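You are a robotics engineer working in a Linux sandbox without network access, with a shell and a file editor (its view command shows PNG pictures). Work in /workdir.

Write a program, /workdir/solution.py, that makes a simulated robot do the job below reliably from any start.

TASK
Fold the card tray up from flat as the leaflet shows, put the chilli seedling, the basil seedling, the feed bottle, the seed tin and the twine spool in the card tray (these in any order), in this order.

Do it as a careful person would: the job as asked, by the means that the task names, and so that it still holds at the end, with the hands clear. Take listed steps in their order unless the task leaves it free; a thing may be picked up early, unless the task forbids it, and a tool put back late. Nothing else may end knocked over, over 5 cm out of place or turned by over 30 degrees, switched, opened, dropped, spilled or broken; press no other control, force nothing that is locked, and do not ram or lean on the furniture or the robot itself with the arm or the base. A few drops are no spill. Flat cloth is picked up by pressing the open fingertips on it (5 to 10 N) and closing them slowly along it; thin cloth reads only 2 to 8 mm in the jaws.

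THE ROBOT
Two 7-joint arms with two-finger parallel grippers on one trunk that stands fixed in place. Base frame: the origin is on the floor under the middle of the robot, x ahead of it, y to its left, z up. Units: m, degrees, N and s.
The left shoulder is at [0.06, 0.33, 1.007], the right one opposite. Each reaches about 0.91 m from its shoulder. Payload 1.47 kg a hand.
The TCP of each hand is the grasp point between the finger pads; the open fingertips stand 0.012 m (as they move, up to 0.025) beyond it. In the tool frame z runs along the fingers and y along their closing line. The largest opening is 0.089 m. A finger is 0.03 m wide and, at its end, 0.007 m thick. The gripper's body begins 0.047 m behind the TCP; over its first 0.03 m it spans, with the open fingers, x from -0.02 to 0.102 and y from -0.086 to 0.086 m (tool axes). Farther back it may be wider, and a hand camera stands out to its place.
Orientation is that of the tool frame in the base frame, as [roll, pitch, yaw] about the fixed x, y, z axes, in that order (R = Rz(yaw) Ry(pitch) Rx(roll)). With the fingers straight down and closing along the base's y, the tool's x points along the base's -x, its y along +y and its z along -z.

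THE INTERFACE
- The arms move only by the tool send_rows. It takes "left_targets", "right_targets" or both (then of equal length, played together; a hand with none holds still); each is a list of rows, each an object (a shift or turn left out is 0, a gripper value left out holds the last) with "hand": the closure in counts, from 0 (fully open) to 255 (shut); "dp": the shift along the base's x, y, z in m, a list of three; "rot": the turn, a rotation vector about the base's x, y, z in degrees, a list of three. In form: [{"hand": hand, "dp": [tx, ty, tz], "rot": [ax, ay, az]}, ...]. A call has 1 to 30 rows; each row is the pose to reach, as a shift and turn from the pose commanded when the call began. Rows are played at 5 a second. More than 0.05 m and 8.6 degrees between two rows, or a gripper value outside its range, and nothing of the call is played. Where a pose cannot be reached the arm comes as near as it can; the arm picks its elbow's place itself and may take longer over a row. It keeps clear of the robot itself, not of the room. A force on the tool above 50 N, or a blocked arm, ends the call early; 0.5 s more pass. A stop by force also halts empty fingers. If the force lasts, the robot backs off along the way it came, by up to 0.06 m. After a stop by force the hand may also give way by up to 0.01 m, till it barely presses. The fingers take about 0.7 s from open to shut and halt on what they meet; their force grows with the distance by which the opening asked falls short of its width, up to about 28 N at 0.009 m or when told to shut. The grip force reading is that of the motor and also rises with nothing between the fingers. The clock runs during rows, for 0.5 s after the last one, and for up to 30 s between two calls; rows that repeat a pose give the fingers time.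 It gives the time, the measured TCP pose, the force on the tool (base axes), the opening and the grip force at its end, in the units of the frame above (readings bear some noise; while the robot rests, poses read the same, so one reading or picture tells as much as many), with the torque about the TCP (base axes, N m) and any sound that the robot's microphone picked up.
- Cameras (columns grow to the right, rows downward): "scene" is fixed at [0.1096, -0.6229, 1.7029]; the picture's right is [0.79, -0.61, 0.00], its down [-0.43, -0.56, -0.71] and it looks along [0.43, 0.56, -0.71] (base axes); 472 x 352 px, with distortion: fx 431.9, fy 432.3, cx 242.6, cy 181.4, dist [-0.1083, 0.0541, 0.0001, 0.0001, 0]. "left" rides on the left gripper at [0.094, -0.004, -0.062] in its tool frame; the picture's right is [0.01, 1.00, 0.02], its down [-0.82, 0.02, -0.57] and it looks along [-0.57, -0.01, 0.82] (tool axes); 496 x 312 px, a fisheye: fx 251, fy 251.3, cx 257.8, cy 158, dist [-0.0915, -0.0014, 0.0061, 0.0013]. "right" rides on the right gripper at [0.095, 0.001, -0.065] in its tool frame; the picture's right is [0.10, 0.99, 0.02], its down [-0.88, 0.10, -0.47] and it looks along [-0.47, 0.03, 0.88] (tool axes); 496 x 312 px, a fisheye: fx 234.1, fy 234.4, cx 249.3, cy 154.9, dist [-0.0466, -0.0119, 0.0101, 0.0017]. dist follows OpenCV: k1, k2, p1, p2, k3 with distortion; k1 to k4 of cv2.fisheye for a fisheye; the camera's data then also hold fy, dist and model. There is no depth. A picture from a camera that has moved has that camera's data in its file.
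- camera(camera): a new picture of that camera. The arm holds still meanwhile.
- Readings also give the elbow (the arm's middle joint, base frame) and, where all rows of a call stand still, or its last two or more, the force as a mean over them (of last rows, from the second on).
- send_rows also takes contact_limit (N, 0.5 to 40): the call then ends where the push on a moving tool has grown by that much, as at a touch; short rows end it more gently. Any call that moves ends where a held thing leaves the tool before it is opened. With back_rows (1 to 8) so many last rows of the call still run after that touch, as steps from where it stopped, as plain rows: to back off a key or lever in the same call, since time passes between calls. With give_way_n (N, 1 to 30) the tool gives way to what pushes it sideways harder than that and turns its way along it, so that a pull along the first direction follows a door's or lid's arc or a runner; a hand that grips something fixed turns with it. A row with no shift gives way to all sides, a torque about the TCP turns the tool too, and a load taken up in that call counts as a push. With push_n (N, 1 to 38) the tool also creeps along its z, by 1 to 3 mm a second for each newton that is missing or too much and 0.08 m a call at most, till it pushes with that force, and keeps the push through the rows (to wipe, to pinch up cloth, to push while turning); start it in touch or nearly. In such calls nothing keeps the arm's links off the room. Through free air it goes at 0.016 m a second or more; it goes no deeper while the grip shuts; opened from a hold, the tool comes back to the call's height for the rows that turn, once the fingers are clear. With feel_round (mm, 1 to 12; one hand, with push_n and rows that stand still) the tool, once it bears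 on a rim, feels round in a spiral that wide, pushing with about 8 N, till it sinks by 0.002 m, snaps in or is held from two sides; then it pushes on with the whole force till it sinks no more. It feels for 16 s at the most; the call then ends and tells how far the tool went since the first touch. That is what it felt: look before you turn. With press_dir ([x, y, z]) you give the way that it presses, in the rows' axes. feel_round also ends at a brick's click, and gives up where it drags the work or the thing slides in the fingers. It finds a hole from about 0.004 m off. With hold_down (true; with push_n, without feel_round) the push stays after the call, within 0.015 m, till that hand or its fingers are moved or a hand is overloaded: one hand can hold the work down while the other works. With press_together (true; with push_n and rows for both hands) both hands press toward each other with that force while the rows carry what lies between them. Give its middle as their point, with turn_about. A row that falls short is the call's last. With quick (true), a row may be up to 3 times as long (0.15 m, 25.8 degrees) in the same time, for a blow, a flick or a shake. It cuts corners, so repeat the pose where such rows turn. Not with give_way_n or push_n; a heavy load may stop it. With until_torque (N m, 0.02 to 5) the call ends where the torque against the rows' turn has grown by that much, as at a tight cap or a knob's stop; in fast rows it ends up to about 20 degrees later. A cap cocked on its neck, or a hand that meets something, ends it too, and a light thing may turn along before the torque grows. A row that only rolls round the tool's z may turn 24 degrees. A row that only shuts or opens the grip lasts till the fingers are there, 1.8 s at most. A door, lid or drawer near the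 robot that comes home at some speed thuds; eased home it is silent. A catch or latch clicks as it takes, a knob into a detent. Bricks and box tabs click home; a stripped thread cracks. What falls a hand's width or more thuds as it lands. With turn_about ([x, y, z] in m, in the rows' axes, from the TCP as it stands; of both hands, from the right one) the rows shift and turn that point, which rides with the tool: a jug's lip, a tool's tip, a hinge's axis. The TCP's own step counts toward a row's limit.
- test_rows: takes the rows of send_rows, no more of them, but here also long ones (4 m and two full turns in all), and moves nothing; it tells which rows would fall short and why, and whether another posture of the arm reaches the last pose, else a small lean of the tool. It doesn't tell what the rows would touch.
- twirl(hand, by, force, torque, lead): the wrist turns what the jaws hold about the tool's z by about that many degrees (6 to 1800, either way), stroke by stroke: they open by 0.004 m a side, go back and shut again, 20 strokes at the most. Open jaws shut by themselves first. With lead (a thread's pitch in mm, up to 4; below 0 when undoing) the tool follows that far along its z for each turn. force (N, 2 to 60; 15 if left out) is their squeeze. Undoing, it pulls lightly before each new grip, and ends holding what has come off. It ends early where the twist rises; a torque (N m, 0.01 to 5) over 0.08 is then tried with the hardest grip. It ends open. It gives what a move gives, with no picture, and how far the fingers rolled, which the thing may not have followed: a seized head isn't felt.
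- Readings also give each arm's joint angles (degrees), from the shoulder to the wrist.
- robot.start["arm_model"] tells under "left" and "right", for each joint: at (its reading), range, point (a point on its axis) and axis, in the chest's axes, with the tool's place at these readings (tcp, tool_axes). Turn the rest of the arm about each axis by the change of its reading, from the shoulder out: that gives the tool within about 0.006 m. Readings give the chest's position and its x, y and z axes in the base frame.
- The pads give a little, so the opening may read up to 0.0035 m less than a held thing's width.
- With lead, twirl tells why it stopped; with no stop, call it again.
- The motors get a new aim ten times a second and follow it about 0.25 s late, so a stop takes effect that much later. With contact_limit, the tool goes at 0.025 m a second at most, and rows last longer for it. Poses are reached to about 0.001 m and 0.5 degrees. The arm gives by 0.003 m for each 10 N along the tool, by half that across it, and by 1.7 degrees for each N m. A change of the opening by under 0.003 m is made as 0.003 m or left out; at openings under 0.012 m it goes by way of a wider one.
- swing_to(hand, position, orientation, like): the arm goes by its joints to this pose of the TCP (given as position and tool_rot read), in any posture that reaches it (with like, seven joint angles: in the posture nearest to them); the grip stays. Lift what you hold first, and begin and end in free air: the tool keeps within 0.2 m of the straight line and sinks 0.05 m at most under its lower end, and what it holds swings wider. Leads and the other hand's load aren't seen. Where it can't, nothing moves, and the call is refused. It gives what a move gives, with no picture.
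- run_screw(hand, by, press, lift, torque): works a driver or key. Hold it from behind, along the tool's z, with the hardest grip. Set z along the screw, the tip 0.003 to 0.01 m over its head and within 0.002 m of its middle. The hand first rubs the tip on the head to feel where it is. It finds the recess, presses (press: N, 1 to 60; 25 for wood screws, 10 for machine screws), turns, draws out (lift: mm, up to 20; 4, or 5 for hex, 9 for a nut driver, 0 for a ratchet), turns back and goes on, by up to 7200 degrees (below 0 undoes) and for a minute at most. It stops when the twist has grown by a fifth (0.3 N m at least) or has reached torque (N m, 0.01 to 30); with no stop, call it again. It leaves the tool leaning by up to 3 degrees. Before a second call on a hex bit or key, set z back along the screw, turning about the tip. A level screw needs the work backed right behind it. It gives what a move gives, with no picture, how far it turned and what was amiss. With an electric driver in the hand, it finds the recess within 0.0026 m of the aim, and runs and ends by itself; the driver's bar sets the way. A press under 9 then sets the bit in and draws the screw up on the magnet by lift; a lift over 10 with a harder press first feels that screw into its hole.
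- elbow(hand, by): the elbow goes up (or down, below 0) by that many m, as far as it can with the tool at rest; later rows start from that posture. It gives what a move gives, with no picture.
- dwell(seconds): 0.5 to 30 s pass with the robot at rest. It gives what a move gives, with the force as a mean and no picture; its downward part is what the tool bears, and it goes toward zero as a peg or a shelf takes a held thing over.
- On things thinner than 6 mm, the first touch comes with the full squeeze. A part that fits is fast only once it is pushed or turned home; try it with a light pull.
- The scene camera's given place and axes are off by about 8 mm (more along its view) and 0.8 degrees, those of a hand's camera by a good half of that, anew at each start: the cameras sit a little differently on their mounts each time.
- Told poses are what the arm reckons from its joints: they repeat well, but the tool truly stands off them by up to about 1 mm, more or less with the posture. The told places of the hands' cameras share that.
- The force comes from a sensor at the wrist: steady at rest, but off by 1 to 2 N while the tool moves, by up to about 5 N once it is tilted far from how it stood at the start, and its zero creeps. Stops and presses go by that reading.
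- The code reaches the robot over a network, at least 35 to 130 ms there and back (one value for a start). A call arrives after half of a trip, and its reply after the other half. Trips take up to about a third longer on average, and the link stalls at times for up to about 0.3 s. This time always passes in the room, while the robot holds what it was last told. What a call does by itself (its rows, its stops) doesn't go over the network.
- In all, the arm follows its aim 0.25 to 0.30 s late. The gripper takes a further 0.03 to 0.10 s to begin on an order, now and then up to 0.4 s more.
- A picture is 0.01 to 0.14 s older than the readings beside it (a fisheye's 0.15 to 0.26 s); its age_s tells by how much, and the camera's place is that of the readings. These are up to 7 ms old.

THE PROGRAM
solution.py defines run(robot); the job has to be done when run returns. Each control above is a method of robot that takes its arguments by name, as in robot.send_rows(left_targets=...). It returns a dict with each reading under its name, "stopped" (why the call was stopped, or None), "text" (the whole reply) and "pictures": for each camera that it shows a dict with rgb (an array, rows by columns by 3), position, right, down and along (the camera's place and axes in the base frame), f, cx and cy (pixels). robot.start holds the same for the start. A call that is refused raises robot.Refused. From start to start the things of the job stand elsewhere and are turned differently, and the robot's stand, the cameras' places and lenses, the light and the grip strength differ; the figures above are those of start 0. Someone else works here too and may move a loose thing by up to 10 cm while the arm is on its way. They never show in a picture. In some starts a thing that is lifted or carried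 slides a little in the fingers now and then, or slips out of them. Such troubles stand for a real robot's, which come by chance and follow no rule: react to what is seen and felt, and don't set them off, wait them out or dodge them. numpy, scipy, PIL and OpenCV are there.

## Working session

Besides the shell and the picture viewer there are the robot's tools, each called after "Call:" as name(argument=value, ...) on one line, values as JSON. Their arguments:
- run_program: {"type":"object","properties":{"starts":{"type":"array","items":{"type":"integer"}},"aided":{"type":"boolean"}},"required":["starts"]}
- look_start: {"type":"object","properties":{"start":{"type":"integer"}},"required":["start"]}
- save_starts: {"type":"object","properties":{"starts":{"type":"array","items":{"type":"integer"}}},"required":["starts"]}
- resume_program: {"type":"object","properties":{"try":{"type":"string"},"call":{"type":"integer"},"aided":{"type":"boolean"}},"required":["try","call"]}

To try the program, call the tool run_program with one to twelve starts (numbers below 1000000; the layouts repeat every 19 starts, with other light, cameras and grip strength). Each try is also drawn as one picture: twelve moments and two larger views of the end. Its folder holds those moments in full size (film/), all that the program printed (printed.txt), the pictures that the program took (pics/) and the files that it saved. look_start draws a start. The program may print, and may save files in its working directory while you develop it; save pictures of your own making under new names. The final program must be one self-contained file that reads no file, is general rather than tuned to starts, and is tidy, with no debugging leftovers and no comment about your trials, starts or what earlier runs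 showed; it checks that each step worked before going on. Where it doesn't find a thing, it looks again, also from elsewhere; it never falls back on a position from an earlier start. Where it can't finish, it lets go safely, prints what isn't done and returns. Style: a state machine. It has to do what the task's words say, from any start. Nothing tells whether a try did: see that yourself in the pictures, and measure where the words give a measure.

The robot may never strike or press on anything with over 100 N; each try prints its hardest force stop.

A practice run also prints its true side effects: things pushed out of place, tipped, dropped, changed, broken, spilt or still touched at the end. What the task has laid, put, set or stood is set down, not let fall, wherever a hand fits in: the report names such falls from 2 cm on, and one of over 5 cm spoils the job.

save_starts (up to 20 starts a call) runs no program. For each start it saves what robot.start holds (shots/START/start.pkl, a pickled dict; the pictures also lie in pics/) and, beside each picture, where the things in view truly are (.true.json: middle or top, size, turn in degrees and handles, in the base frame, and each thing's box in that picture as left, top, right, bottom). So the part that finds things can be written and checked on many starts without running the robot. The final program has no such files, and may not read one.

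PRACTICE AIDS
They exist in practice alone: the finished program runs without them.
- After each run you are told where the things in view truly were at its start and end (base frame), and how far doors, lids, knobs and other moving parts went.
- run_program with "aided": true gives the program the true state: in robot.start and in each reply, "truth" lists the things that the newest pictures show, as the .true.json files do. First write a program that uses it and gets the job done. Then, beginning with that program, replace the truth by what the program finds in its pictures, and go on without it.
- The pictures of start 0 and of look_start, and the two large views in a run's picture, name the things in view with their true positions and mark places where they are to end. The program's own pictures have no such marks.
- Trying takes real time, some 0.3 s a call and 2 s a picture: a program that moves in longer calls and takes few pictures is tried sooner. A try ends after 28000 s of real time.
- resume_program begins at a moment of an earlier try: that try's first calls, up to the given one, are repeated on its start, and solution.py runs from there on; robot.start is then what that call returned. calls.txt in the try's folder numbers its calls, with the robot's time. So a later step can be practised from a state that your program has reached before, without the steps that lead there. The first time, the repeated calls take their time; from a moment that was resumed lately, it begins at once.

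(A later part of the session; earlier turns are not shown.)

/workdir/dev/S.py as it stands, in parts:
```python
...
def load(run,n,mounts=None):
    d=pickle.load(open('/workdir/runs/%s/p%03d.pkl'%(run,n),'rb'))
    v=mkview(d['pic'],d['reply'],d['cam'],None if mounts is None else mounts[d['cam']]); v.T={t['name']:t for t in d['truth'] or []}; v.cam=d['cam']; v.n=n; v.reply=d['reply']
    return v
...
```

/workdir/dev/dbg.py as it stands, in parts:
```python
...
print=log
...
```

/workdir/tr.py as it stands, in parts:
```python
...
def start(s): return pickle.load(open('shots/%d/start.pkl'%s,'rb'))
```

```bash
cd /workdir && sed -n 112,150p src/70_job.py; cat src/35_things.py src/40_eyes.py
```

```text
        if self.rolled(end):
            return State.LOCK_END, end
        for side in BOTH:
            if self.visits[State.SQUARE_WALL, side, end] < self.visits[State.ROLL_END, end] + (end < 0):
                return State.SQUARE_WALL, side, end
        if self.ajar(end):
            return State.ROLL_END, end
        return State.RAISE_END if self.flap_lifted else State.LIFT_FLAP, end

    def next_move(self):
        """What packing needs next. Where a thing is hard to find or to grip, the tray is drawn out of the way."""
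        if not self.rig.right.carrying:
            step = State.FIND_THINGS, self.count
            return self.misplaced(WALLS_PLACE if self.visits[step] > 1 else PACKING_PLACE) or step
        if self.in_hand.heading is not None:
            return State.STAND_UP, self.count
        return self.misplaced(PACKING_PLACE) or (State.PUT, self.count)

    def next_step(self):
        """The next fold or pick, or first what it needs: the tray in the right place and a hand holding it."""
        if len(self.locked) == 2:
            return self.next_move()
        step = self.next_fold()
        if step[0] is State.LOCK_END:
            return self.misplaced(self.place_for(step)) or step
        holder, side = (-1, step[1]) if step[0] in (State.LIFT_WALL, State.CREASE_WALL) else (-step[-1], 0)
        return self.misplaced(self.place_for(step)) or (step if self.folder.holds(holder, side) else (State.HOLD, holder, side))

    def place_for(self, step):
        """The right end needs more room while it lies flat. It is finished there if the right arm reaches it."""
        if step in ((State.LIFT_FLAP, -1), (State.RAISE_END, -1)):
            return RIGHT_END_PLACE
        in_reach = self.rig.right.model.reaches(self.tray.at(0, 0.02 - self.tray["length"] / 2), upright(0), 0.03)
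        return self.place if self.place and in_reach and step[0] in (State.ROLL_END, State.LOCK_END) else WALLS_PLACE

    def way_to(self, place):
        """The shift that brings the right hand's hold on the tray to where it belongs at a working place."""
        depth, gap = place
        ahead, left, _ = turn(Z, self.mat_yaw).T
# ---------------------------------------------------------------- the things

BOARD = 0.008
CROWN = 0.028  # how far a seedling's leaves are above its pot
FINE_STEP = 0.00125
TINTS = np.float32([[1 / 3, 1, -0.5], [1 / 3, 0, 1], [1 / 3, -1, -0.5]])
# Each kind's round top (height, radius, radius of a hole, colour as brightness, warmth and greenness), how many
# there are, their whole height and width, and the fingertips' height over their foot.
Kind = collections.namedtuple("Kind", "name top radius hole colour count height width grip_height")
TIN = Kind("seed tin", 0.041, 0.0195, 0, (0.57, 0.0, 0.0), 1, 0.044, 0.040, 0.021)
BOTTLE = Kind("feed bottle", 0.077, 0.0103, 0, (-0.03, -0.14, 0.48), 1, 0.08, 0.035, 0.026)
SEEDLING = Kind("seedling", 0.035, 0.018, 0, (-0.55, 0.35, 0.1), 2, 0.08, 0.038, 0.018)
SPOOL = Kind("twine spool", 0.049, 0.0175, 0.0053, (0.0, 0.34, 0.0), 1, 0.052, 0.038, 0.02)
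KINDS = (TIN, BOTTLE, SEEDLING, SPOOL)
# Each kind's side: its colour, and its shape as cylinders (from, to, radius) along its axis, the coloured one first.
SIDES = {TIN: ((-0.15, 1.0, -0.28), ((0, 0.033, 0.0195), (0.033, 0.043, 0.02))),
         BOTTLE: ((0.8, 0.0, 0.0), ((0, 0.055, 0.0172), (0.065, 0.078, 0.0103))),
         SEEDLING: ((0.15, 0.25, 0.2), ((0, 0.036, 0.0178), (0.042, 0.062, 0.0015))),
         SPOOL: ((0.0, 0.63, 0.1), ((0, 0.05, 0.0178),))}
# A standing thing's place is the middle of its top. A lying thing's is the middle of its axis, which points along its heading.
Thing = collections.namedtuple("Thing", "kind top radius match heading", defaults=[None])


def level_maps(view, grid, colour):
    """A view on a level grid: its edges, as complex numbers with twice their angle, and its likeness to a colour."""
    pixels = view.project(grid)
    logs, clear = sample(view.logs, pixels), sample(view.clear, pixels) > 0.99
    slope = (cv2.Sobel(logs, cv2.CV_32F, 0, 1) + 1j * cv2.Sobel(logs, cv2.CV_32F, 1, 0)) / 8
    unlike = (np.minimum((logs - view.exposure) @ TINTS, [np.inf, 1, np.inf]) - colour) / [0.35, 0.22, 0.2]
    return clear * (slope ** 2).sum(2) / ((np.abs(slope) ** 2).sum(2) + 0.03 ** 2), clear * np.exp(-0.5 * (unlike ** 2).sum(2))


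def top_matches(views, kind, grid, radii):
    """For each radius, how well each point of a level grid suits the middle of a thing's top."""
    maps = [level_maps(view, grid, kind.colour) for view in views]
    edges = np.mean([[edge, edge ** 2 / (np.abs(edge) + 1e-6)] for edge, _ in maps], axis=0)
    coloured = np.mean([likeness for _, likeness in maps], axis=0)
    offsets = level_grid(np.zeros(3), 0.025, FINE_STEP) @ [1, 1j, 0]

    def roundness(radius):
        ring = np.maximum(0, 1 - np.abs(np.abs(offsets) - radius) / FINE_STEP)
        kernels = [ring / ring.sum() * np.exp(order * 1j * np.angle(offsets)) for order in (2, 4)]
        return sum(cv2.filter2D(part(edge), -1, part(kernel))
                   for edge, kernel in zip(edges, kernels) for part in (np.real, np.imag)) / 2

    disc = np.abs(offsets) < 0.8 * kind.radius
    likeness = np.minimum(1, 2.5 * cv2.filter2D(coloured, -1, disc / disc.sum()))
    rims = np.array([roundness(radius) for radius in radii])
    return likeness * ((rims + roundness(kind.hole)) / 2 if kind.hole else rims)


def find_things(views, centre, reach):
    """The things that stand upright within reach of a place on the table."""
    grid, peaks = level_grid(centre, reach, FINE_STEP), []
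    for kind in KINDS:
        heights, radii = np.arange(0.88 * kind.top, 1.1 * kind.top + BOARD, 0.003), kind.radius * np.linspace(0.87, 1.13, 6)
        matches = np.array([top_matches(views, kind, grid + z * Z, radii) for z in heights])
        best = matches.max((0, 1))
        for row, column in np.argwhere((best == ndimage.maximum_filter(best, 21)) & (best > 0.25)):
            z, r = np.unravel_index(matches[..., row, column].argmax(), matches.shape[:2])
            peaks.append(Thing(kind, grid[row, column] + heights[z] * Z, radii[r], best[row, column]))
    return [thing for thing in distinct(peaks) if thing.match > 0.45  # a lying pot can pass for a faint upright one
            or match_lying(views, thing.kind, np.r_[thing.top[:2], centre[2]], 15).match < 0.85 * thing.match]


def side_templates(kind, middle, heading, eye, half):
    """The edges and the coloured side of a lying thing, as an eye sees them against the level of its axis."""
    along = upright(heading)[:, 0]
    across, angles = unit(np.cross(along, eye - middle)), np.linspace(0, 180, 7)[:, None]
    rim = cosd(angles) * across + sind(angles) * np.cross(across, along)
    edges, side = np.zeros((2 * half + 1, 2 * half + 1, 2), np.float32), np.zeros((2 * half + 1, 2 * half + 1), np.float32)
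    for first, last, radius in SIDES[kind][1]:
        loop = middle - kind.height / 2 * along + np.vstack([first * along + radius * rim, last * along + radius * rim[::-1]])
        cells = (cast(loop, eye, middle[2]) - middle)[:, 1::-1] / FINE_STEP + half
        for a, b in zip(cells, np.roll(cells, -1, 0)):
            edge = -np.exp(2j * np.angle((b - a) @ [1j, 1]))
            cv2.line(edges, a.round().astype(int).tolist(), b.round().astype(int).tolist(), (edge.real, edge.imag))
        cv2.fillPoly(side, [cells.round().astype(np.int32)], -1 if first else 1)
    return edges / np.float32(max(1, edges.any(2).sum())), side / np.float32(max(1, (side > 0).sum()))


def match_lying(views, kind, centre, step):
    """The best match, in steps of some degrees, for a thing that lies within 4 cm of a place on the table."""
    half, middle = 52, centre + (kind.width / 2 + CARD) * Z
    grid = level_grid(middle, 0.04 + half * FINE_STEP, FINE_STEP)
    maps = [level_maps(view, grid, SIDES[kind][0]) for view in views]
    maps = [(np.float32(np.dstack([edge.real, edge.imag])), np.float32(likeness)) for edge, likeness in maps]
    best = Thing(kind, middle, kind.radius, 0.0, 0)
    if cv2.blur(np.mean([likeness for _, likeness in maps], axis=0), (17, 17))[30:-30, 30:-30].max() > 0.15:
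        for heading in range(0, 360, step):
            outlined, coloured = np.mean([[cv2.matchTemplate(image, template, cv2.TM_CCORR)
                                           for image, template in zip(images, side_templates(kind, middle, heading, view.eye(), half))]
                                          for view, images in zip(views, maps)], axis=0)
            matches = outlined * np.minimum(1, 3 * coloured)
            row, column = np.unravel_index(matches.argmax(), matches.shape)
            if matches[row, column] > best.match:
                best = Thing(kind, grid[row + half, column + half], kind.radius, matches[row, column], heading)
    return best


def find_lying(views, kind, centre, reach):
    """Where things of a kind may lie toppled within reach of a place on the table."""
    found = [match_lying(views, kind, place, 15) for place in level_grid(centre, reach, 0.08).reshape(-1, 3)]
    return [thing for thing in found if thing.match > 0.2]


def distinct(candidates):
    """The best matches: no two at one place, and no more of a kind than there are."""
    things = []
    for candidate in sorted(candidates, key=lambda thing: -thing.match):
        if (sum(thing.kind is candidate.kind for thing in things) < candidate.kind.count
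                and all(apart(thing.top, candidate.top) > 0.028 for thing in things)):
            things.append(candidate)
    return things


def match_at(views, thing, cells):
    """How well a thing's top suits the views within some grid cells of its place."""
    grids = [level_grid(thing.top + dz * Z, (24 + cells) * FINE_STEP, FINE_STEP) for dz in (-0.004, -0.002, 0, 0.002)]
    radii = thing.radius * np.linspace(0.9, 1.1, 5)
    return max(top_matches(views, thing.kind, grid, radii)[:, 24:-24, 24:-24].max() for grid in grids)


def leafiness(views, tray, grid):
    """Round each point of a level grid over the tray, the share that is not coloured like the card."""
    unlike = []
    for view in views:
        greenness = view.logs @ TINTS[:, 2]
        unlike.append(np.abs(sample(greenness, view.project(grid)) - np.median(greenness[view.card(tray)])))
    return cv2.blur(np.float32(np.median(unlike, axis=0) > 0.07), (19, 19))


def find_crowns(views, tray):
    """Where leaves stand at a seedling's height over the tray's floor."""
    grid = level_grid(tray.at(z=CARD + SEEDLING.top + CROWN), 0.12, FINE_STEP)
    within = (np.abs((grid - tray.at()) @ tray.axes()[:2].T) + 0.02 < tray.measures()[:2]).all(2)
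    leafy = leafiness(views, tray, grid) * within
    return [Thing(SEEDLING, crown - CROWN * Z, SEEDLING.radius, 0.2)
            for crown in grid[(leafy == ndimage.maximum_filter(leafy, 31)) & (leafy > 0.65)]]


def stands_in_tray(views, tray, thing):
    """Whether a thing stands upright where it was set. A pot is as brown as the card, so a seedling is told by its leaves."""
    if thing.kind is not SEEDLING:
        return match_at(views, thing, 8) > 0.25
    return leafiness(views, tray, level_grid(thing.top + CROWN * Z, 9 * FINE_STEP, FINE_STEP))[9, 9] > 0.45


class Eyes:
    """Takes pictures with the hands' cameras."""

    def __init__(self, rig):
        self.rig = rig
        self.mounts = {hand: np.zeros(6) for hand in HANDS}

    def snap(self, arm):
        self.rig.call("dwell", seconds=0.5)
        view = View(self.rig.call("camera", camera=arm.hand)["pictures"][arm.hand], self.mounts[arm.hand])
        for each in (self.rig.left, self.rig.right):
            pos, rot = each.tcp()
            for corners in hand_boxes(each.read("width"))[:4 if each is arm else None]:
                view.hide(pos + corners @ rot.T)
        return view

    def look(self, arm, target, azimuth, height):
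        self.point(arm, target, azimuth, height)
        return self.snap(arm)

    @staticmethod
    def point(arm, target, azimuth, height):
        """Aim a camera at a place, with the open fingers some height above it and clear of the line of sight."""
        rot = upright(azimuth)
        tip = target + height * Z + (0.4 * height - 0.06) * rot[:, 0]
        for _ in range(12):
            if arm.model.reaches(tip, rot):
                break
            tip = tip + 0.02 * unit((arm.model.shoulder - tip) * [1, 1, 0])
        arm.travel(tip, rot, OPEN, over=target[2] + 0.14)
        arm.unwind()
```

```bash
cd /workdir && cat dev/drops dev/fl dev/x6.py dev/j.py dev/sv; ls runs | tail -15; dev/drops 071 2>&1 | cut -c1-220 | head -120
```

```text
#!/bin/bash
cd /workdir; for d in runs/$1_*; do echo "== $d"; grep -E "DROP|END|While|stand_up|Gave|Not done|Error" $d/log.txt | grep -v ": dropped" | sed -E 's/ e-?[0-9].*//; s/\.0//g' | cut -c1-150 | uniq -c | cut -c6-; done
#!/bin/bash
# fl run from to : compact full log
awk -v a=$2 -v b=$3 '$1+0>=a && $1+0<=b && $2!="camera" && $2!="dwellx"' /workdir/runs/$1/full.txt | sed -E "s/send_rows //; s/'stops so far: [0-9]+',? ?//; s/; the commanded.*//; s/\[\]//; s/the force on the tool changed by as much as was asked/touch/; ${4:-s/q\[[^]]*\] //}" | cut -c1-200
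_put=Job.put; _dropped=set()
def put(self,count):
    rng=np.random.default_rng(int(abs(self.tray['x'])*1e7)+count); th=self.in_hand; arm=self.rig.right
    if count not in _dropped and len(_dropped)<2 and rng.random()<0.5:
        _dropped.add(count)
        tip,rot=self.packer.free_place(th.kind,self.packed()); a=arm.aimed_tip(); b=np.r_[tip[:2],a[2]]; f=rng.uniform(0.1,1); d=unit(b-a)
        arm.carrying=False; arm.follow([(a+f*(b-a)-0.02*d,None,None),(a+f*(b-a),None,th.kind.width+0.006),(a+f*(b-a)+0.03*d,None,None)],step=0.021)
        self.eyes.look(arm,np.r_[(a+f*(b-a))[:2],self.tray['z']],0,0.25)
        log('DROP',th.kind.name,[(n[:6],(self.tray.local(TR[n]['centre'])*1e3).round().tolist(),TR[n].get('tilt')) for n in ITEMS if th.kind.name in n or TR[n].get('tilt',0)>8])
        raise Trouble('dropped')
    return _put(self,count)
Job.put=put
_fin=Job.finish
def finish(self,s):
    _fin(self,s); log('END',[(n[:6],(self.tray.local(TR[n]['centre'])*1e3).round().tolist(),TR[n].get('tilt')) for n in ITEMS if TR[n].get('tilt',0)>5 or (np.abs(self.tray.local(TR[n]['centre']))>[0.06,0.1,0.05]).any()])
Job.finish=finish
ITEMS=('chilli seedling','basil seedling','feed bottle','seed tin','twine spool')
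def truekey(k):
    S={-1:'front',1:'back'}; E={-1:'right',1:'left'}
    if k[0]=='wall': return 'card tray %s wall'%S[k[1]]
    if k[0]=='ear': return 'card tray %s %s ear'%(E[k[2]],S[k[1]])
    return 'card tray %s %s'%(E[k[1]],{'outer':'outer wall','top':'wall top','inner':'inner wall'}[k[0]])
_last={}
def summary(j,name):
    t=j.tray; T=TR.get('card tray'); out=[]
    if name in('find_things','pick','put'):
        if name=='find_things':
            for th in j.things:
                e=min([apart(th.top,TR[n]['centre']) for n in ITEMS if n in TR and th.kind.name in n],default=0)
                out.append('%s%.2f%s'%(th.kind.name[-3:]+('' if th.heading is None else '~'),th.match,'/e%.0f'%(e*1e3) if e>0.0025 else ''))
        if name=='pick' and j.in_hand: out.append('%s w%.4f %.1fN'%(j.in_hand[0].name,j.rig.right.read('width'),j.rig.right.read('finger_force')))
        return ' '.join(out)
    if T: out.append('e%.1f,%.1f,%.1f'%(*((t.at()[:2]-T['centre'][:2])*1e3),t['yaw']-T['yaw']-90))
    if name=='measure': out.append('LWh %s %s mat %s %.0f'%(np.array([t[k] for k in SIZE]),T and T['size'][:2],j.mat_edge,j.mat_yaw))
    if name in('slide','swivel'): out.append('at %s %.0f'%(t.at()[:2],t['yaw']))
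    for k,a in t.values.items():
        if isinstance(k,tuple):
            tv=TR.get(truekey(k),{}).get('now'); p=_last.get(k,(0,0))
            if abs(a-p[0])>4 or (tv is not None and abs(tv-(p[1] or 0))>6):
                out.append('%s=%.0f%s'%(''.join(w[0] for w in truekey(k).split()[2:]),a,'' if tv is None or abs(tv-a)<5 else '(%.0f)'%tv)); _last[k]=(a,tv)
    return ' '.join(out)+' s%.2f'%_share[0]
_share=[0]; _fit=fit_tray
def fit_tray(*a,**k):
    _share[0]=_fit(*a,**k); return _share[0]
def _wrap(name):
    f=getattr(Job,name)
    def g(self,*a):
        n0=NC[0]
        pickle.dump(dict(step=(name,a),tray={k:float(v) for k,v in self.tray.values.items()},mounts={k:v.tolist() for k,v in self.eyes.mounts.items()},
            mat=(None if self.mat_edge is None else self.mat_edge.tolist(),float(self.mat_yaw),float(self.nearest_thing)),locked=self.locked,place=self.place,flap=bool(self.flap_lifted),
            visits={(k[0].name,)+k[1:]:v for k,v in self.visits.items() if k[0] is not State.FIND_TRAY},placed=[(KINDS.index(t.kind),t.top.tolist(),float(t.radius)) for t in self.contents],count=self.count),open('j%03d.pkl'%n0,'wb'))
        try: return f(self,*a)
        finally: log('[%d] %.0fs %s%s %s'%(n0,self.rig.reply['clock'],name,re.sub(r'<State.(\w+):.*>|[ ]',r'\1',str(a)),summary(self,name)))
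    setattr(Job,name,g)
for _s in State:
    if _s is not State.DONE: _wrap(_s.name.lower())
def run(robot):
    try:
        if 'SAVED' not in globals():
            _note(robot.start); return Job(robot).run()
        n,S=SAVED; g=devrig(robot,n); j=Job(robot)
        for a,b in((j.rig.left,g.left),(j.rig.right,g.right)): a.aim,a.crept=b.aim,b.crept
        j.tray.values.update(S['tray']); j.locked=S['locked']; j.mat_edge,j.mat_yaw,j.nearest_thing=np.array(S['mat'][0]),*S['mat'][1:]
        for h in HANDS: j.eyes.mounts[h][:]=S['mounts'][h]
        j.place=S.get('place'); j.flap_lifted=S.get('flap'); j.visits.update({(State[k[0]],)+k[1:]:v for k,v in S.get('visits',{}).items()}); j.contents=[Thing(KINDS[k],np.array(p),r,1) for k,p,r in S.get('placed',[])]; j.count=S.get('count',len(j.contents))
        step=(State[S['step'][0].upper()],*S['step'][1]); j.visits[step]=max(0,j.visits[step]-1)
        if 'trial' in globals(): return trial(j)
        j.run((State[S['step'][0].upper()],*S['step'][1]))
    except Exception: log(traceback.format_exc())
#!/usr/bin/env python3
import sys,pickle
S=pickle.load(open('/workdir/runs/%s/j%03d.pkl'%(sys.argv[1],int(sys.argv[2])),'rb'))
open('/workdir/dev/saved.py','w').write('SAVED=%r\n'%((int(sys.argv[2]),S),)); print(S['step'])
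069_start195
069_start196
069_start198
069_start200
070_start198
071_start193
071_start197
071_start199
071_start201
071_start202
071_start203
071_start204
071_start205
071_start206
071_start207
== runs/071_start193
 1 DROP seedling [('chilli', [35, 52, 44], 0), ('basil ', [-35, -45, 44], 0)]
 1 DROP feed bottle [('feed b', [30, -57, 64], 89)]
 1     _fin(self,s); log('END',[(n[:6],(self.tray.local(TR[n]['centre'])*1e3).round().tolist(),TR[n].get('tilt')) for n in ITEMS if TR[n].get('tilt',0)>5
 1     print("Not done: " * (standing < kind.count) + f"{kind.name}: {standing} of {kind.count} seen standing in the tray.")
 1 TypeError: can't multiply sequence by non-int of type 'numpy.bool'
== runs/071_start197
 1 DROP seedling [('chilli', [-45, -48, 20], 90), ('basil ', [-42, -271, 44], 0)]
 1 While picking a thing up: the seed tin is not in the jaws
 1 DROP seed tin [('chilli', [-45, -48, 20], 90), ('seed t', [12, -86, 24], 0)]
 1 While putting a thing in the tray: the right arm does not reach far enough
 3 While putting a thing in the tray: something is in the way of the twine spool
 3 While putting a thing in the tray: there is no room in the tray for the twine spool
 1 Gave up while putting a thing in the tray.
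 1     _fin(self,s); log('END',[(n[:6],(self.tray.local(TR[n]['centre'])*1e3).round().tolist(),TR[n].get('tilt')) for n in ITEMS if TR[n].get('tilt',0)>5
 1     print("Not done: " * (standing < kind.count) + f"{kind.name}: {standing} of {kind.count} seen standing in the tray.")
 1 TypeError: can't multiply sequence by non-int of type 'numpy.bool'
== runs/071_start199
 1 DROP seedling [('chilli', [-18, -16, 40], 0), ('basil ', [41, 58, 40], 0)]
 1 While picking a thing up: the feed bottle is not in the jaws
 1 [745] 1511s stand_up(3,)
 1 DROP feed bottle [('feed b', [-32, -289, 16], 90)]
 1 [924] 1879s stand_up(3,)
 1 While putting a thing in the tray: the right arm does not reach far enough
 1     _fin(self,s); log('END',[(n[:6],(self.tray.local(TR[n]['centre'])*1e3).round().tolist(),TR[n].get('tilt')) for n in ITEMS if TR[n].get('tilt',0)>5
 1     print("Not done: " * (standing < kind.count) + f"{kind.name}: {standing} of {kind.count} seen standing in the tray.")
 1 TypeError: can't multiply sequence by non-int of type 'numpy.bool'
== runs/071_start201
 1 DROP seedling [('chilli', [-20, -47, 20], 90), ('basil ', [74, -259, 44], 0)]
 1 While picking a thing up: the twine spool is not in the jaws
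 1 DROP twine spool [('chilli', [-19, -48, 20], 90), ('twine ', [63, -151, 28], 18)]
 1 While putting a thing in the tray: the right arm does not reach far enough
 2 While putting a thing in the tray: something is in the way of the twine spool
 1 Not done: seedling: 1 of 2 seen standing in the tray.
 1 END [('chilli', [-19, -51, 20], 90)]
== runs/071_start202
 1 DROP seedling [('chilli', [30, 59, 41], 0), ('basil ', [-18, -67, 21], 90)]
 1 DROP twine spool [('basil ', [-16, -66, 21], 90), ('twine ', [18, 20, 22], 90)]
 1     _fin(self,s); log('END',[(n[:6],(self.tray.local(TR[n]['centre'])*1e3).round().tolist(),TR[n].get('tilt')) for n in ITEMS if TR[n].get('tilt',0)>5
 1     print("Not done: " * (standing < kind.count) + f"{kind.name}: {standing} of {kind.count} seen standing in the tray.")
 1 TypeError: can't multiply sequence by non-int of type 'numpy.bool'
== runs/071_start203
 1 DROP seedling [('chilli', [-53, -200, 44], 0), ('basil ', [24, -34, 39], 0)]
 1 DROP seed tin [('seed t', [13, -189, 28], 0)]
 1     _fin(self,s); log('END',[(n[:6],(self.tray.local(TR[n]['centre'])*1e3).round().tolist(),TR[n].get('tilt')) for n in ITEMS if TR[n].get('tilt',0)>5
 1     print("Not done: " * (standing < kind.count) + f"{kind.name}: {standing} of {kind.count} seen standing in the tray.")
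 1 TypeError: can't multiply sequence by non-int of type 'numpy.bool'
== runs/071_start204
 1 DROP twine spool [('twine ', [93, -251, 32], 0)]
 1 END []
== runs/071_start205
 1 DROP seedling [('chilli', [18, -243, 43], 0), ('basil ', [56, -82, 92], 25)]
 1 While putting a thing in the tray: something is in the way of the twine spool
 1 While putting a thing in the tray: something is in the way of the feed bottle
 1 DROP feed bottle [('basil ', [47, -46, 19], 90), ('feed b', [-17, -4, 18], 90)]
 1 Not done: feed bottle: 0 of 1 seen standing in the tray.
 1 Not done: seedling: 1 of 2 seen standing in the tray.
 1 END [('basil ', [46, -46, 19], 90), ('feed b', [-18, -3, 18], 90)]
== runs/071_start206
 1 DROP seedling [('chilli', [33, 47, 38], 0), ('basil ', [1, -315, 24], 90)]
 1 [569] 1150s stand_up(1,)
 1 While standing a toppled thing up: something is in the way of the seedling
 1 [580] 1180s stand_up(1,)
 1 While standing a toppled thing up: something is in the way of the seedling
 1 [590] 1208s stand_up(1,)
 1 While standing a toppled thing up: something is in the way of the seedling
 1 [600] 1236s stand_up(1,)
 1 While standing a toppled thing up: something is in the way of the seedling
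 1 [610] 1264s stand_up(1,)
 1 While standing a toppled thing up: something is in the way of the seedling
 1 [620] 1292s stand_up(1,)
 1 While standing a toppled thing up: something is in the way of the seedling
 1 [630] 1321s stand_up(1,)
 1 While standing a toppled thing up: something is in the way of the seedling
 1 [640] 1349s stand_up(1,)
 1 While standing a toppled thing up: something is in the way of the seedling
 1 Gave up while standing a toppled thing up.
 1 Not done: seed tin: 0 of 1 seen standing in the tray.
 1 Not done: feed bottle: 0 of 1 seen standing in the tray.
 1 Not done: seedling: 1 of 2 seen standing in the tray.
 1 Not done: twine spool: 0 of 1 seen standing in the tray.
 1 END [('basil ', [2, -311, 24], 90), ('feed b', [133, -186, 45], 0), ('seed t', [48, -193, 27], 0), ('twine ', [100, -263, 32], 0)]
== runs/071_start207
 1 DROP seedling [('chilli', [-21, -166, 47], 0), ('basil ', [41, 58, 42], 0)]
 1 DROP twine spool [('twine ', [-7, -75, 23], 90)]
 1 Not done: twine spool: 0 of 1 seen standing in the tray.
 1 END [('twine ', [-7, -75, 23], 90)]
```

```bash
cd /workdir && grep -n -E "^\[|While" runs/071_start197/log.txt | tail -32 | cut -c1-160; grep -n "out of reach" runs/071_start197/full.txt | cut -c1-600
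```

```text
44:[548] 1200s pick(1,) seed tin w0.0483 0.0N
45:While picking a thing up: the seed tin is not in the jaws
46:[607] 1354s find_things(1,) ing1.00 tin0.80 tle0.78 ool0.61 ing~0.22
47:[663] 1385s pick(1,) seed tin w0.0399 17.7N
50:[686] 1391s put(1,) 
51:While putting a thing in the tray: dropped
52:[692] 1404s find_tray() e0.9,-0.5,-0.2 s0.94
53:[696] 1420s slide((0.14,0.28),) e1.1,-0.3,-0.3 at [0.4281 0.1817] 1 s0.94
54:[704] 1574s find_things(1,) ing1.00 tin0.82 tle0.79 ool0.61 ing~0.22
55:[761] 1603s pick(1,) twine spool w0.0399 17.2N
56:[780] 1623s slide((0.1,0.195),) e0.7,0.3,-0.4 at [0.4287 0.0963] 1 s0.82
58:[789] 1627s put(1,) 
59:While putting a thing in the tray: the right arm does not reach far enough
60:[793] 1644s find_tray() e0.9,-0.3,-0.5 s0.96
61:[798] 1659s put(1,) 
62:While putting a thing in the tray: something is in the way of the twine spool
63:[809] 1674s find_tray() e1.1,-0.4,-0.4 s0.98
64:[813] 1686s put(1,) 
65:While putting a thing in the tray: something is in the way of the twine spool
66:[820] 1698s find_tray() e0.8,-0.3,-0.4 s0.95
67:[824] 1712s put(1,) 
68:While putting a thing in the tray: something is in the way of the twine spool
69:[835] 1727s find_tray() e0.6,-0.4,-0.5 s0.97
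70:[839] 1727s put(1,) 
71:While putting a thing in the tray: there is no room in the tray for the twine spool
72:[839] 1736s find_tray() e0.9,-0.3,-0.5 s0.97
73:[843] 1736s put(1,) 
74:While putting a thing in the tray: there is no room in the tray for the twine spool
75:[843] 1745s find_tray() e0.7,-0.3,-0.5 s0.97
76:[847] 1745s put(1,) 
77:While putting a thing in the tray: there is no room in the tray for the twine spool
78:[847] 1753s find_tray() e1.1,-0.3,-0.3 s0.97
846:790 send_rows right t=1626.6 p[0.4753 0.0055 0.878 ] F[6.9, -36.2, 5.6] w0.0395 g17.5 q[ 38   7   1 123  -3  36  35] | bw=89 fw=89 lbe=90 lfe=90 liw=92 low=90 lwt=87 rbe=90 rfe=90 riw=91 row=90 rwt=88 [0.428, 0.096, 0.747] -89.0 t0 ['right hand out of reach, approached as far as the arm can: row 14 (row 14: the arm would meet the other arm; short by 0.017 m and 7.0 degrees)']
847:##   [790] right ['right hand out of reach, approached as far as the arm can: row 14 (row 14: the arm would meet the other arm; short by 0.017 m and 7.0 degrees)']
```

```bash
cd /workdir && dev/fl 071_start206 545 582 's/xxxx//'
```

```text
545 right t=1102.0 p[ 0.3689 -0.1935  0.7431] F[-1.6, -0.1, 0.9] w0.0337 g0.1 q[ 43   1 -19 156   1  23 -42] | bw=89 fw=89 lbe=90 lfe=90 liw=90 low=90 lwt=89 rbe=90 rfe=90 riw=90 row=90 rwt=89 [0.433,
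546 dwell right t=1103.2 p[ 0.3689 -0.1935  0.743 ] F[-1.6, -0.2, 0.7] w0.0337 g0.1 q[ 43   1 -19 156   1  23 -42] | bw=89 fw=89 lbe=90 lfe=90 liw=90 low=90 lwt=89 rbe=90 rfe=90 riw=90 row=90 rwt=89 [
547 dwell right t=1104.3 p[ 0.3689 -0.1935  0.743 ] F[-1.8, -0.1, 0.6] w0.0337 g0.1 q[ 43   1 -19 156   1  23 -42] | bw=89 fw=89 lbe=90 lfe=90 liw=90 low=90 lwt=89 rbe=90 rfe=90 riw=90 row=90 rwt=89 [
548 dwell right t=1105.4 p[ 0.3689 -0.1935  0.743 ] F[-1.8, -0.3, 0.7] w0.0337 g0.0 q[ 43   1 -19 156   1  23 -42] | bw=89 fw=89 lbe=90 lfe=90 liw=90 low=90 lwt=89 rbe=90 rfe=90 riw=90 row=90 rwt=89 [
549 right t=1106.2 p[ 0.3689 -0.1935  0.7433] F[-1.4, -0.4, 0.8] w0.0377 g0.0 q[ 43   1 -19 156   1  23 -42] | bw=89 fw=89 lbe=90 lfe=90 liw=90 low=90 lwt=89 rbe=90 rfe=90 riw=90 row=90 rwt=89 [0.433,
550 right t=1107.3 p[ 0.3689 -0.1935  0.7429] F[-1.7, -0.3, 0.7] w0.0329 g0.1 q[ 43   1 -19 156   1  23 -42] | bw=89 fw=89 lbe=90 lfe=90 liw=90 low=90 lwt=89 rbe=90 rfe=90 riw=90 row=90 rwt=89 [0.433,
551 dwell right t=1108.4 p[ 0.3689 -0.1935  0.7429] F[-1.7, -0.3, 0.5] w0.0329 g0.1 q[ 43   1 -19 156   1  23 -42] | bw=89 fw=89 lbe=90 lfe=90 liw=90 low=90 lwt=89 rbe=90 rfe=90 riw=90 row=90 rwt=89 [
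552 dwell right t=1109.5 p[ 0.3689 -0.1935  0.7429] F[-1.3, -0.1, 0.6] w0.0329 g0.2 q[ 43   1 -19 156   1  23 -42] | bw=89 fw=89 lbe=90 lfe=90 liw=90 low=90 lwt=89 rbe=90 rfe=90 riw=90 row=90 rwt=89 [
553 dwell right t=1110.6 p[ 0.3689 -0.1935  0.7429] F[-1.6, -0.2, 0.8] w0.0329 g0.2 q[ 43   1 -19 156   1  23 -42] | bw=89 fw=89 lbe=90 lfe=90 liw=90 low=90 lwt=89 rbe=90 rfe=90 riw=90 row=90 rwt=89 [
554 dwell right t=1111.7 p[ 0.3689 -0.1935  0.7429] F[-1.6, -0.3, 0.7] w0.0329 g0.2 q[ 43   1 -19 156   1  23 -42] | bw=89 fw=89 lbe=90 lfe=90 liw=90 low=90 lwt=89 rbe=90 rfe=90 riw=90 row=90 rwt=89 [
555 right t=1112.5 p[ 0.3689 -0.1935  0.7432] F[-1.4, -0.3, 0.6] w0.0366 g0.1 q[ 43   1 -19 156   1  23 -42] | bw=89 fw=89 lbe=90 lfe=90 liw=90 low=90 lwt=89 rbe=90 rfe=90 riw=90 row=90 rwt=89 [0.433,
556 right t=1113.6 p[ 0.3689 -0.1935  0.7428] F[-1.3, -0.2, 0.7] w0.0311 g1.0 q[ 43   1 -19 156   1  23 -42] | bw=89 fw=89 lbe=90 lfe=90 liw=90 low=90 lwt=89 rbe=90 rfe=90 riw=90 row=90 rwt=89 [0.433,
557 dwell right t=1114.7 p[ 0.3689 -0.1935  0.7428] F[-1.2, -0.1, 0.6] w0.0311 g0.6 q[ 43   1 -19 156   1  23 -42] | bw=89 fw=89 lbe=90 lfe=90 liw=90 low=90 lwt=89 rbe=90 rfe=90 riw=90 row=90 rwt=89 [
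558 dwell right t=1115.8 p[ 0.3689 -0.1935  0.7428] F[-1.4, -0.1, 1.0] w0.0311 g0.6 q[ 43   1 -19 156   1  23 -42] | bw=89 fw=89 lbe=90 lfe=90 liw=90 low=90 lwt=89 rbe=90 rfe=90 riw=90 row=90 rwt=89 [
559 dwell right t=1116.9 p[ 0.3689 -0.1935  0.7428] F[-1.5, -0.2, 0.8] w0.0311 g0.7 q[ 43   1 -19 156   1  23 -42] | bw=89 fw=89 lbe=90 lfe=90 liw=90 low=90 lwt=89 rbe=90 rfe=90 riw=90 row=90 rwt=89 [
560 dwell right t=1118.0 p[ 0.3689 -0.1935  0.7428] F[-1.6, -0.6, 0.6] w0.0311 g0.6 q[ 43   1 -19 156   1  23 -42] | bw=89 fw=89 lbe=90 lfe=90 liw=90 low=90 lwt=89 rbe=90 rfe=90 riw=90 row=90 rwt=89 [
561 dwell right t=1119.1 p[ 0.3689 -0.1935  0.7428] F[-1.5, -0.3, 0.6] w0.0311 g0.5 q[ 43   1 -19 156   1  23 -42] | bw=89 fw=89 lbe=90 lfe=90 liw=90 low=90 lwt=89 rbe=90 rfe=90 riw=90 row=90 rwt=89 [
562 dwell right t=1120.2 p[ 0.3689 -0.1935  0.7428] F[-1.5, -0.2, 0.7] w0.0311 g0.7 q[ 43   1 -19 156   1  23 -42] | bw=89 fw=89 lbe=90 lfe=90 liw=90 low=90 lwt=89 rbe=90 rfe=90 riw=90 row=90 rwt=89 [
563 right t=1121.6 p[ 0.3689 -0.1935  0.743 ] F[-1.6, -0.2, 0.5] w0.034 g0.1 q[ 43   1 -19 156   1  23 -42] | bw=89 fw=89 lbe=90 lfe=90 liw=90 low=90 lwt=89 rbe=90 rfe=90 riw=90 row=90 rwt=89 [0.433, 
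564 right t=1122.8 p[ 0.3689 -0.1935  0.7428] F[-1.8, -0.5, 1.3] w0.0281 g2.9 q[ 43   1 -19 156   1  23 -42] | bw=89 fw=89 lbe=90 lfe=90 liw=90 low=90 lwt=89 rbe=90 rfe=90 riw=90 row=90 rwt=89 [0.433,
565 dwell right t=1123.9 p[ 0.3689 -0.1935  0.7427] F[-1.4, -0.4, 0.7] w0.0281 g3.2 q[ 43   1 -19 156   1  23 -42] | bw=89 fw=89 lbe=90 lfe=90 liw=90 low=90 lwt=89 rbe=90 rfe=90 riw=90 row=90 rwt=89 [
566 right t=1125.6 p[ 0.3688 -0.1942  0.7626] F[-1.5, -0.8, 0.2] w0.0281 g3.2 q[ 42  -4 -19 156  -3  28 -39] | bw=89 fw=89 lbe=90 lfe=90 liw=90 low=90 lwt=89 rbe=90 rfe=90 riw=90 row=90 rwt=89 [0.433,
567 dwell right t=1126.7 p[ 0.369  -0.1938  0.7628] F[-1.4, -0.6, 0.3] w0.0281 g3.0 q[ 42  -4 -19 156  -3  28 -39] | bw=89 fw=89 lbe=90 lfe=90 liw=90 low=90 lwt=89 rbe=90 rfe=90 riw=90 row=90 rwt=89 [
568 right t=1128.5 p[ 0.3688 -0.1939  0.8532] F[-1.0, -1.0, -0.1] w0.0281 g3.3 q[ 44 -20 -20 151  -9  48 -34] | bw=89 fw=89 lbe=90 lfe=90 liw=90 low=90 lwt=89 rbe=90 rfe=90 riw=90 row=90 rwt=89 [0.433
569 dwell right t=1129.6 p[ 0.3689 -0.1939  0.8529] F[-1.2, -0.9, 0.0] w0.0281 g2.8 q[ 44 -19 -20 151  -9  48 -34] | bw=89 fw=89 lbe=90 lfe=90 liw=90 low=90 lwt=89 rbe=90 rfe=90 riw=90 row=90 rwt=89 [
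570 right t=1131.5 p[ 0.3682 -0.2922  0.8999] F[-0.9, -0.5, 0.4] w0.0281 g3.1 q[ 37 -38 -37 153 -12  56 -68] | bw=89 fw=89 lbe=90 lfe=90 liw=90 low=90 lwt=89 rbe=90 rfe=90 riw=90 row=90 rwt=89 [0.433,
571 dwell right t=1132.6 p[ 0.3683 -0.2917  0.8996] F[-1.1, -0.8, 0.6] w0.0281 g3.5 q[ 37 -38 -37 153 -12  56 -68] | bw=89 fw=89 lbe=90 lfe=90 liw=90 low=90 lwt=89 rbe=90 rfe=90 riw=90 row=90 rwt=89 [
572 swing_to right t=1135.5 p[ 0.3691 -0.2913  0.9002] F[-2.7, 0.7, 2.2] w0.0281 g3.3 q[ -39    4   -1  146   56   91 -154] | bw=89 fw=89 lbe=90 lfe=90 liw=90 low=90 lwt=89 rbe=90 rfe=90 riw=90 row=90
573 right t=1142.1 p[ 0.3681 -0.2913  0.7884] F[-2.7, 1.6, 1.9] w0.0281 g3.1 q[ -38   26    0  142   59   81 -169] | bw=89 fw=89 lbe=90 lfe=90 liw=90 low=90 lwt=89 rbe=90 rfe=90 riw=90 row=90 rwt=89 [
574 dwell right t=1143.2 p[ 0.3681 -0.2913  0.7885] F[-2.6, 1.4, 2.1] w0.0281 g3.0 q[ -38   26    0  142   59   81 -169] | bw=89 fw=89 lbe=90 lfe=90 liw=90 low=90 lwt=89 rbe=90 rfe=90 riw=90 row=90 rw
575 right t=1144.8 p[ 0.3692 -0.2923  0.8535] F[-3.1, 1.6, 2.1] w0.0281 g2.5 q[ -38   13   -1  145   57   87 -161] | bw=89 fw=89 lbe=90 lfe=90 liw=90 low=90 lwt=89 rbe=90 rfe=90 riw=90 row=90 rwt=89 [
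576 dwell right t=1145.9 p[ 0.3695 -0.2924  0.8533] F[-3.2, 1.4, 2.2] w0.0281 g3.1 q[ -38   13   -1  145   57   87 -161] | bw=89 fw=89 lbe=90 lfe=90 liw=90 low=90 lwt=89 rbe=90 rfe=90 riw=90 row=90 rw
577 right t=1146.9 p[ 0.3692 -0.2922  0.8999] F[-3.0, 1.8, 2.5] w0.0281 g3.4 q[ -39    4   -1  146   56   91 -154] | bw=89 fw=89 lbe=90 lfe=90 liw=90 low=90 lwt=89 rbe=90 rfe=90 riw=90 row=90 rwt=89 [
578 swing_to right t=1149.5 p[ 0.3689 -0.2917  0.9004] F[-0.5, -0.7, 0.4] w0.0281 g3.5 q[  8 -29  -1 151   0  58 -74] | bw=89 fw=89 lbe=90 lfe=90 liw=90 low=90 lwt=89 rbe=90 rfe=90 riw=90 row=90 rwt=8
579 right t=1154.8 p[ 0.4205 -0.2197  0.9295] F[-1.1, -0.7, 0.0] w0.0281 g3.3 q[-22 -21  36 136  14  62  95] | bw=89 fw=89 lbe=90 lfe=90 liw=90 low=90 lwt=89 rbe=90 rfe=90 riw=90 row=90 rwt=89 [0.433,
580 left t=1157.4 p[0.4209 0.4792 0.9315] F[1.4, -0.1, 1.2] w0.0888 g0.2 q[-14 -14  -8 135  -2  59  69] | bw=89 fw=89 lbe=90 lfe=90 liw=90 low=90 lwt=89 rbe=90 rfe=90 riw=90 row=90 rwt=89 [0.433, 0.08
581 right t=1162.5 p[ 0.3686 -0.2915  0.8991] F[-1.2, -0.5, 0.1] w0.0281 g3.2 q[ 15 -32 -16 154   4  55 -82] | bw=89 fw=89 lbe=90 lfe=90 liw=90 low=90 lwt=89 rbe=90 rfe=90 riw=90 row=90 rwt=89 [0.433,
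582 dwell right t=1163.6 p[ 0.3687 -0.2915  0.8992] F[-1.1, -0.6, 0.5] w0.0281 g2.9 q[ 15 -32 -16 154   4  55 -82] | bw=89 fw=89 lbe=90 lfe=90 liw=90 low=90 lwt=89 rbe=90 rfe=90 riw=90 row=90 rwt=89 [
```

```bash
cd /workdir && grep -E "^(573|584|594) " runs/071_start206/full.txt | sed -E 's/\| bw.*t0//' | cut -c1-500; echo; dev/fl 071_start197 786 835 's/\| bw.*t0//'; python3 - <<'E'
import pickle,glob
s=pickle.load(open(sorted(glob.glob('/workdir/shots/*/start.pkl'))[0],'rb'))
print(s['arm_model']['right']['range'])
E
```

```text
573 send_rows right t=1142.1 p[ 0.3681 -0.2913  0.7884] F[-2.7, 1.6, 1.9] w0.0281 g3.1 q[ -38   26    0  142   59   81 -169]  ["stopped in row 30 (right hand): the force on the tool changed by as much as was asked; the commanded pose now lies on the row's line, as far along as the tool got"]
584 send_rows right t=1172.7 p[ 0.3692 -0.2912  0.7869] F[-2.7, 1.1, 2.2] w0.0281 g3.1 q[ -31   26   -6  141   60   84 -170]  ["stopped in row 30 (right hand): the force on the tool changed by as much as was asked; the commanded pose now lies on the row's line, as far along as the tool got"]
594 send_rows right t=1200.6 p[ 0.3688 -0.2917  0.7848] F[-2.7, 1.2, 2.2] w0.0281 g2.7 q[ -38   26    0  142   59   81 -169]  ["stopped in row 30 (right hand): the force on the tool changed by as much as was asked; the commanded pose now lies on the row's line, as far along as the tool got"]

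786 left t=1620.0 p[0.4265 0.2089 0.851 ] F[0.5, -0.3, 0.1] w0.0301 g0.0 q[ 17  -8   1 142   1  46  18]  
787 left t=1621.6 p[0.4395 0.1009 0.9256] F[0.4, 0.0, 0.1] w0.0889 g0.1 q[ 21  -3  10 125   0  58  50]  
788 dwell right t=1622.7 p[ 0.4206 -0.2191  0.9454] F[-0.5, -0.2, -0.1] w0.0399 g17.5 q[ 29 -18 -11 134  -4  63 110]  
790 right t=1626.6 p[0.4753 0.0055 0.878 ] F[6.9, -36.2, 5.6] w0.0395 g17.5 q[ 38   7   1 123  -3  36  35]  ['right hand out of reach, approached as far as the arm can: row 14 (row 14: the arm would m
791 left t=1627.8 p[0.4368 0.1315 0.9095] F[-6.9, 23.0, -1.2] w0.0861 g0.1 q[ 19  -6   7 132   3  54  44]  
792 left t=1630.8 p[0.4193 0.4806 0.9452] F[0.5, -0.8, 0.4] w0.0889 g0.0 q[ -7 -15 -15 134  -4  61  71]  
793 right t=1634.3 p[ 0.4032 -0.1985  0.9438] F[-0.3, 0.1, -0.8] w0.0395 g16.6 q[ 31 -16 -11 132  -1  68 108]  
794 right t=1635.5 p[ 0.4201 -0.2197  0.9455] F[-0.5, -0.6, -0.2] w0.0395 g16.7 q[ 29 -18 -11 135  -4  63 111]  
795 left t=1638.7 p[0.44   0.0967 0.9253] F[0.7, -0.6, 0.0] w0.0889 g0.0 q[ 23  -3   8 125   0  58  30]  
796 dwell right t=1639.7 p[ 0.4201 -0.2196  0.9454] F[-0.3, -0.6, -0.2] w0.0395 g16.4 q[ 29 -18 -11 135  -4  63 111]  
798 left t=1644.4 p[0.4197 0.4804 0.945 ] F[0.2, -0.5, 0.4] w0.0889 g0.1 q[ -7 -15 -15 134  -4  61  71]  
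799 right t=1647.9 p[0.4632 0.0416 0.8716] F[-0.8, -0.3, 0.1] w0.0392 g16.6 q[ 42  12   3 118 -10  40  36]  
800 dwell right t=1649.0 p[0.4629 0.041  0.8712] F[-0.5, -0.5, -0.2] w0.0392 g16.3 q[ 42  12   3 118 -10  40  36]  
801 left t=1650.6 p[0.4256 0.3796 1.005 ] F[0.8, -0.8, 0.1] w0.0889 g0.1 q[ -2 -21  -4 130  -2  71  84]  
802 dwell right t=1651.7 p[0.463  0.0409 0.8712] F[-0.6, -0.6, -0.1] w0.0392 g16.8 q[ 42  12   3 118 -10  40  36]  
804 right t=1655.5 p[0.4635 0.0411 0.8135] F[-0.5, -0.7, 0.3] w0.0392 g16.2 q[ 42  18   2 121 -13  31  39]  ["stopped in row 16 (right hand): touch
805 dwell right t=1656.6 p[0.4635 0.0412 0.8136] F[-0.5, -0.5, 0.0] w0.0392 g16.4 q[ 42  18   2 121 -12  31  39]  
806 right t=1657.8 p[0.4627 0.0397 0.8706] F[-0.4, -0.6, -0.1] w0.0392 g16.6 q[ 41  12   4 118 -10  40  36]  
807 dwell right t=1658.8 p[0.4626 0.04   0.8704] F[-0.3, -0.6, -0.7] w0.0392 g16.3 q[ 41  12   4 118 -10  40  36]  
808 right t=1662.8 p[ 0.4197 -0.2201  0.9453] F[-0.3, -0.3, -0.2] w0.0392 g16.8 q[ 23 -18  -6 134  -2  64 108]  
809 left t=1664.5 p[0.4191 0.48   0.9451] F[0.2, -0.5, 0.5] w0.0889 g0.0 q[ -8 -15 -14 134  -4  61  71]  
810 left t=1668.4 p[0.4397 0.0967 0.9254] F[0.1, -0.6, 0.4] w0.0889 g0.1 q[ 22  -3   9 125   1  57  30]  
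811 dwell right t=1669.5 p[ 0.4203 -0.2196  0.9454] F[-0.5, -0.3, -0.3] w0.0392 g16.3 q[ 23 -18  -6 135  -2  63 108]  
813 left t=1673.9 p[0.4199 0.4799 0.9459] F[0.5, -0.5, 0.4] w0.0889 g0.0 q[ -8 -15 -14 134  -4  61  71]  
814 right t=1677.3 p[0.3954 0.0397 0.871 ] F[-0.3, -0.3, 0.0] w0.0392 g16.8 q[ 40   5  11 126 -15  42  61]  
815 dwell right t=1678.4 p[0.3956 0.0396 0.8712] F[-0.6, -0.5, -0.2] w0.0392 g16.3 q[ 40   5  11 126 -15  42  61]  
816 right t=1682.6 p[0.3956 0.039  0.8041] F[-0.5, -0.5, -0.3] w0.0392 g16.5 q[ 45  12   6 129 -19  32  65]  ["stopped in row 18 (right hand): touch
817 dwell right t=1683.7 p[0.3959 0.0394 0.8045] F[-0.6, -0.4, -0.2] w0.0392 g16.2 q[ 45  12   6 129 -19  32  65]  
818 right t=1685.1 p[0.3953 0.0396 0.8715] F[-0.3, -0.5, 0.0] w0.0392 g16.5 q[ 44   5   7 126 -14  43  60]  
819 dwell right t=1686.1 p[0.3954 0.0397 0.8712] F[-0.6, -0.5, -0.3] w0.0392 g16.6 q[ 44   5   7 126 -14  43  60]  
820 right t=1689.7 p[ 0.4197 -0.2195  0.9463] F[-0.3, -0.5, -0.1] w0.0392 g16.1 q[ 22 -18  -5 135  -2  63 108]  
821 left t=1693.0 p[0.4407 0.0947 0.9257] F[0.9, -0.5, 0.3] w0.0889 g0.1 q[ 22  -2  10 125   0  58  30]  
822 dwell right t=1694.1 p[ 0.4196 -0.2197  0.9463] F[-0.4, -0.1, -0.2] w0.0392 g16.2 q[ 22 -18  -5 135  -2  63 108]  
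824 left t=1697.8 p[0.4193 0.4807 0.9457] F[0.2, -0.5, 0.1] w0.0889 g0.0 q[-10 -15 -12 134  -3  61  70]  
825 right t=1702.4 p[0.462  0.153  0.8727] F[-0.5, -0.3, 0.4] w0.0392 g16.6 q[ 46  31  10  88 -19  58  79]  
826 dwell right t=1703.4 p[0.4618 0.1524 0.8723] F[-0.7, -0.4, -0.4] w0.0392 g16.5 q[ 46  31  10  88 -19  58  79]  
827 left t=1705.8 p[0.4252 0.3804 1.0056] F[0.3, 0.0, 0.4] w0.0889 g0.2 q[ -3 -21  -5 130  -2  72  84]  
828 dwell right t=1706.8 p[0.4618 0.1525 0.8722] F[-0.5, -0.3, -0.1] w0.0392 g16.9 q[ 46  31  10  88 -19  58  79]  
830 right t=1709.3 p[0.4624 0.1514 0.8425] F[-0.6, -0.1, -0.1] w0.0392 g16.9 q[ 46  33  10  90 -20  55  80]  ["stopped in row 9 (right hand): touch
831 dwell right t=1710.4 p[0.4625 0.1515 0.8429] F[-0.6, -0.2, -0.1] w0.0392 g16.6 q[ 46  33  10  90 -20  55  80]  
832 right t=1711.4 p[0.4614 0.1523 0.8718] F[-0.6, -0.5, -0.4] w0.0392 g16.1 q[ 46  31  10  88 -19  58  79]  
833 dwell right t=1712.4 p[0.4615 0.1522 0.8715] F[-0.6, -0.3, -0.1] w0.0392 g16.3 q[ 46  31  10  88 -19  58  79]  
834 right t=1716.6 p[ 0.4206 -0.2195  0.947 ] F[-0.1, 0.0, 0.3] w0.0392 g16.7 q[ 24 -18  -6 134  -2  64 109]  
835 left t=1718.2 p[0.419  0.4807 0.9457] F[0.8, -0.7, 0.2] w0.0889 g0.1 q[ -8 -15 -14 134  -4  61  70]  
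[[-175.0, 175.0], [-116.0, 118.0], [-175.0, 175.0], [-3.0, 181.0], [-175.0, 175.0], [-95.0, 178.0], [-175.0, 175.0]]
```

```bash
cd /workdir && grep -E "^\[|While" runs/071_start206/log.txt | sed -n '36,46p' | cut -c1-160; cat dev/t34.py; ls runs/071_start206/pics | tail -30 | tr '\n' ' '
```

```text
[412] 896s pick(1,) seedling w0.0300 1.6N
[455] 901s put(1,) 
While putting a thing in the tray: dropped
[461] 916s find_tray() e0.5,-0.7,-0.1 s0.95
[465] 1069s find_things(1,) ing1.00 tin0.83 tle0.66 ool0.53 ing~0.22/e42
[522] 1130s pick(1,) seedling w0.0281 2.8N
[569] 1150s stand_up(1,) e0.2,-0.8,-0.1 s1.00
While standing a toppled thing up: something is in the way of the seedling
[580] 1180s stand_up(1,) e0.2,-0.8,-0.1 s1.00
While standing a toppled thing up: something is in the way of the seedling
[590] 1208s stand_up(1,) e0.2,-0.8,-0.1 s1.00
from t14 import *
run=sys.argv[1]; M=mounts(run); ims=[]
for n in pics(run):
    if int(sys.argv[2])<=n<=int(sys.argv[3]):
        v=load(run,n,M); t=v.T.get(sys.argv[4]); print(n,v.reply['clock'],t and (t['centre'],t.get('tilt'))); ims.append(cv2.resize(v.rgb.astype('u1'),None,fx=.7,fy=.7,interpolation=cv2.INTER_AREA))
mont(ims[:16],4)
530_right.json 530_right.png 533_right.json 533_right.png 536_right.json 536_right.png 539_right.json 539_right.png 542_right.json 542_right.png 545_right.json 545_right.png 548_right.json 548_right.png 552_right.json 552_right.png 556_right.json 556_right.png 559_right.json 559_right.png 562_right.json 562_right.png 565_right.json 565_right.png 570_right.json 570_right.png 573_right.json 573_right.png 576_right.json 576_right.png 
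```

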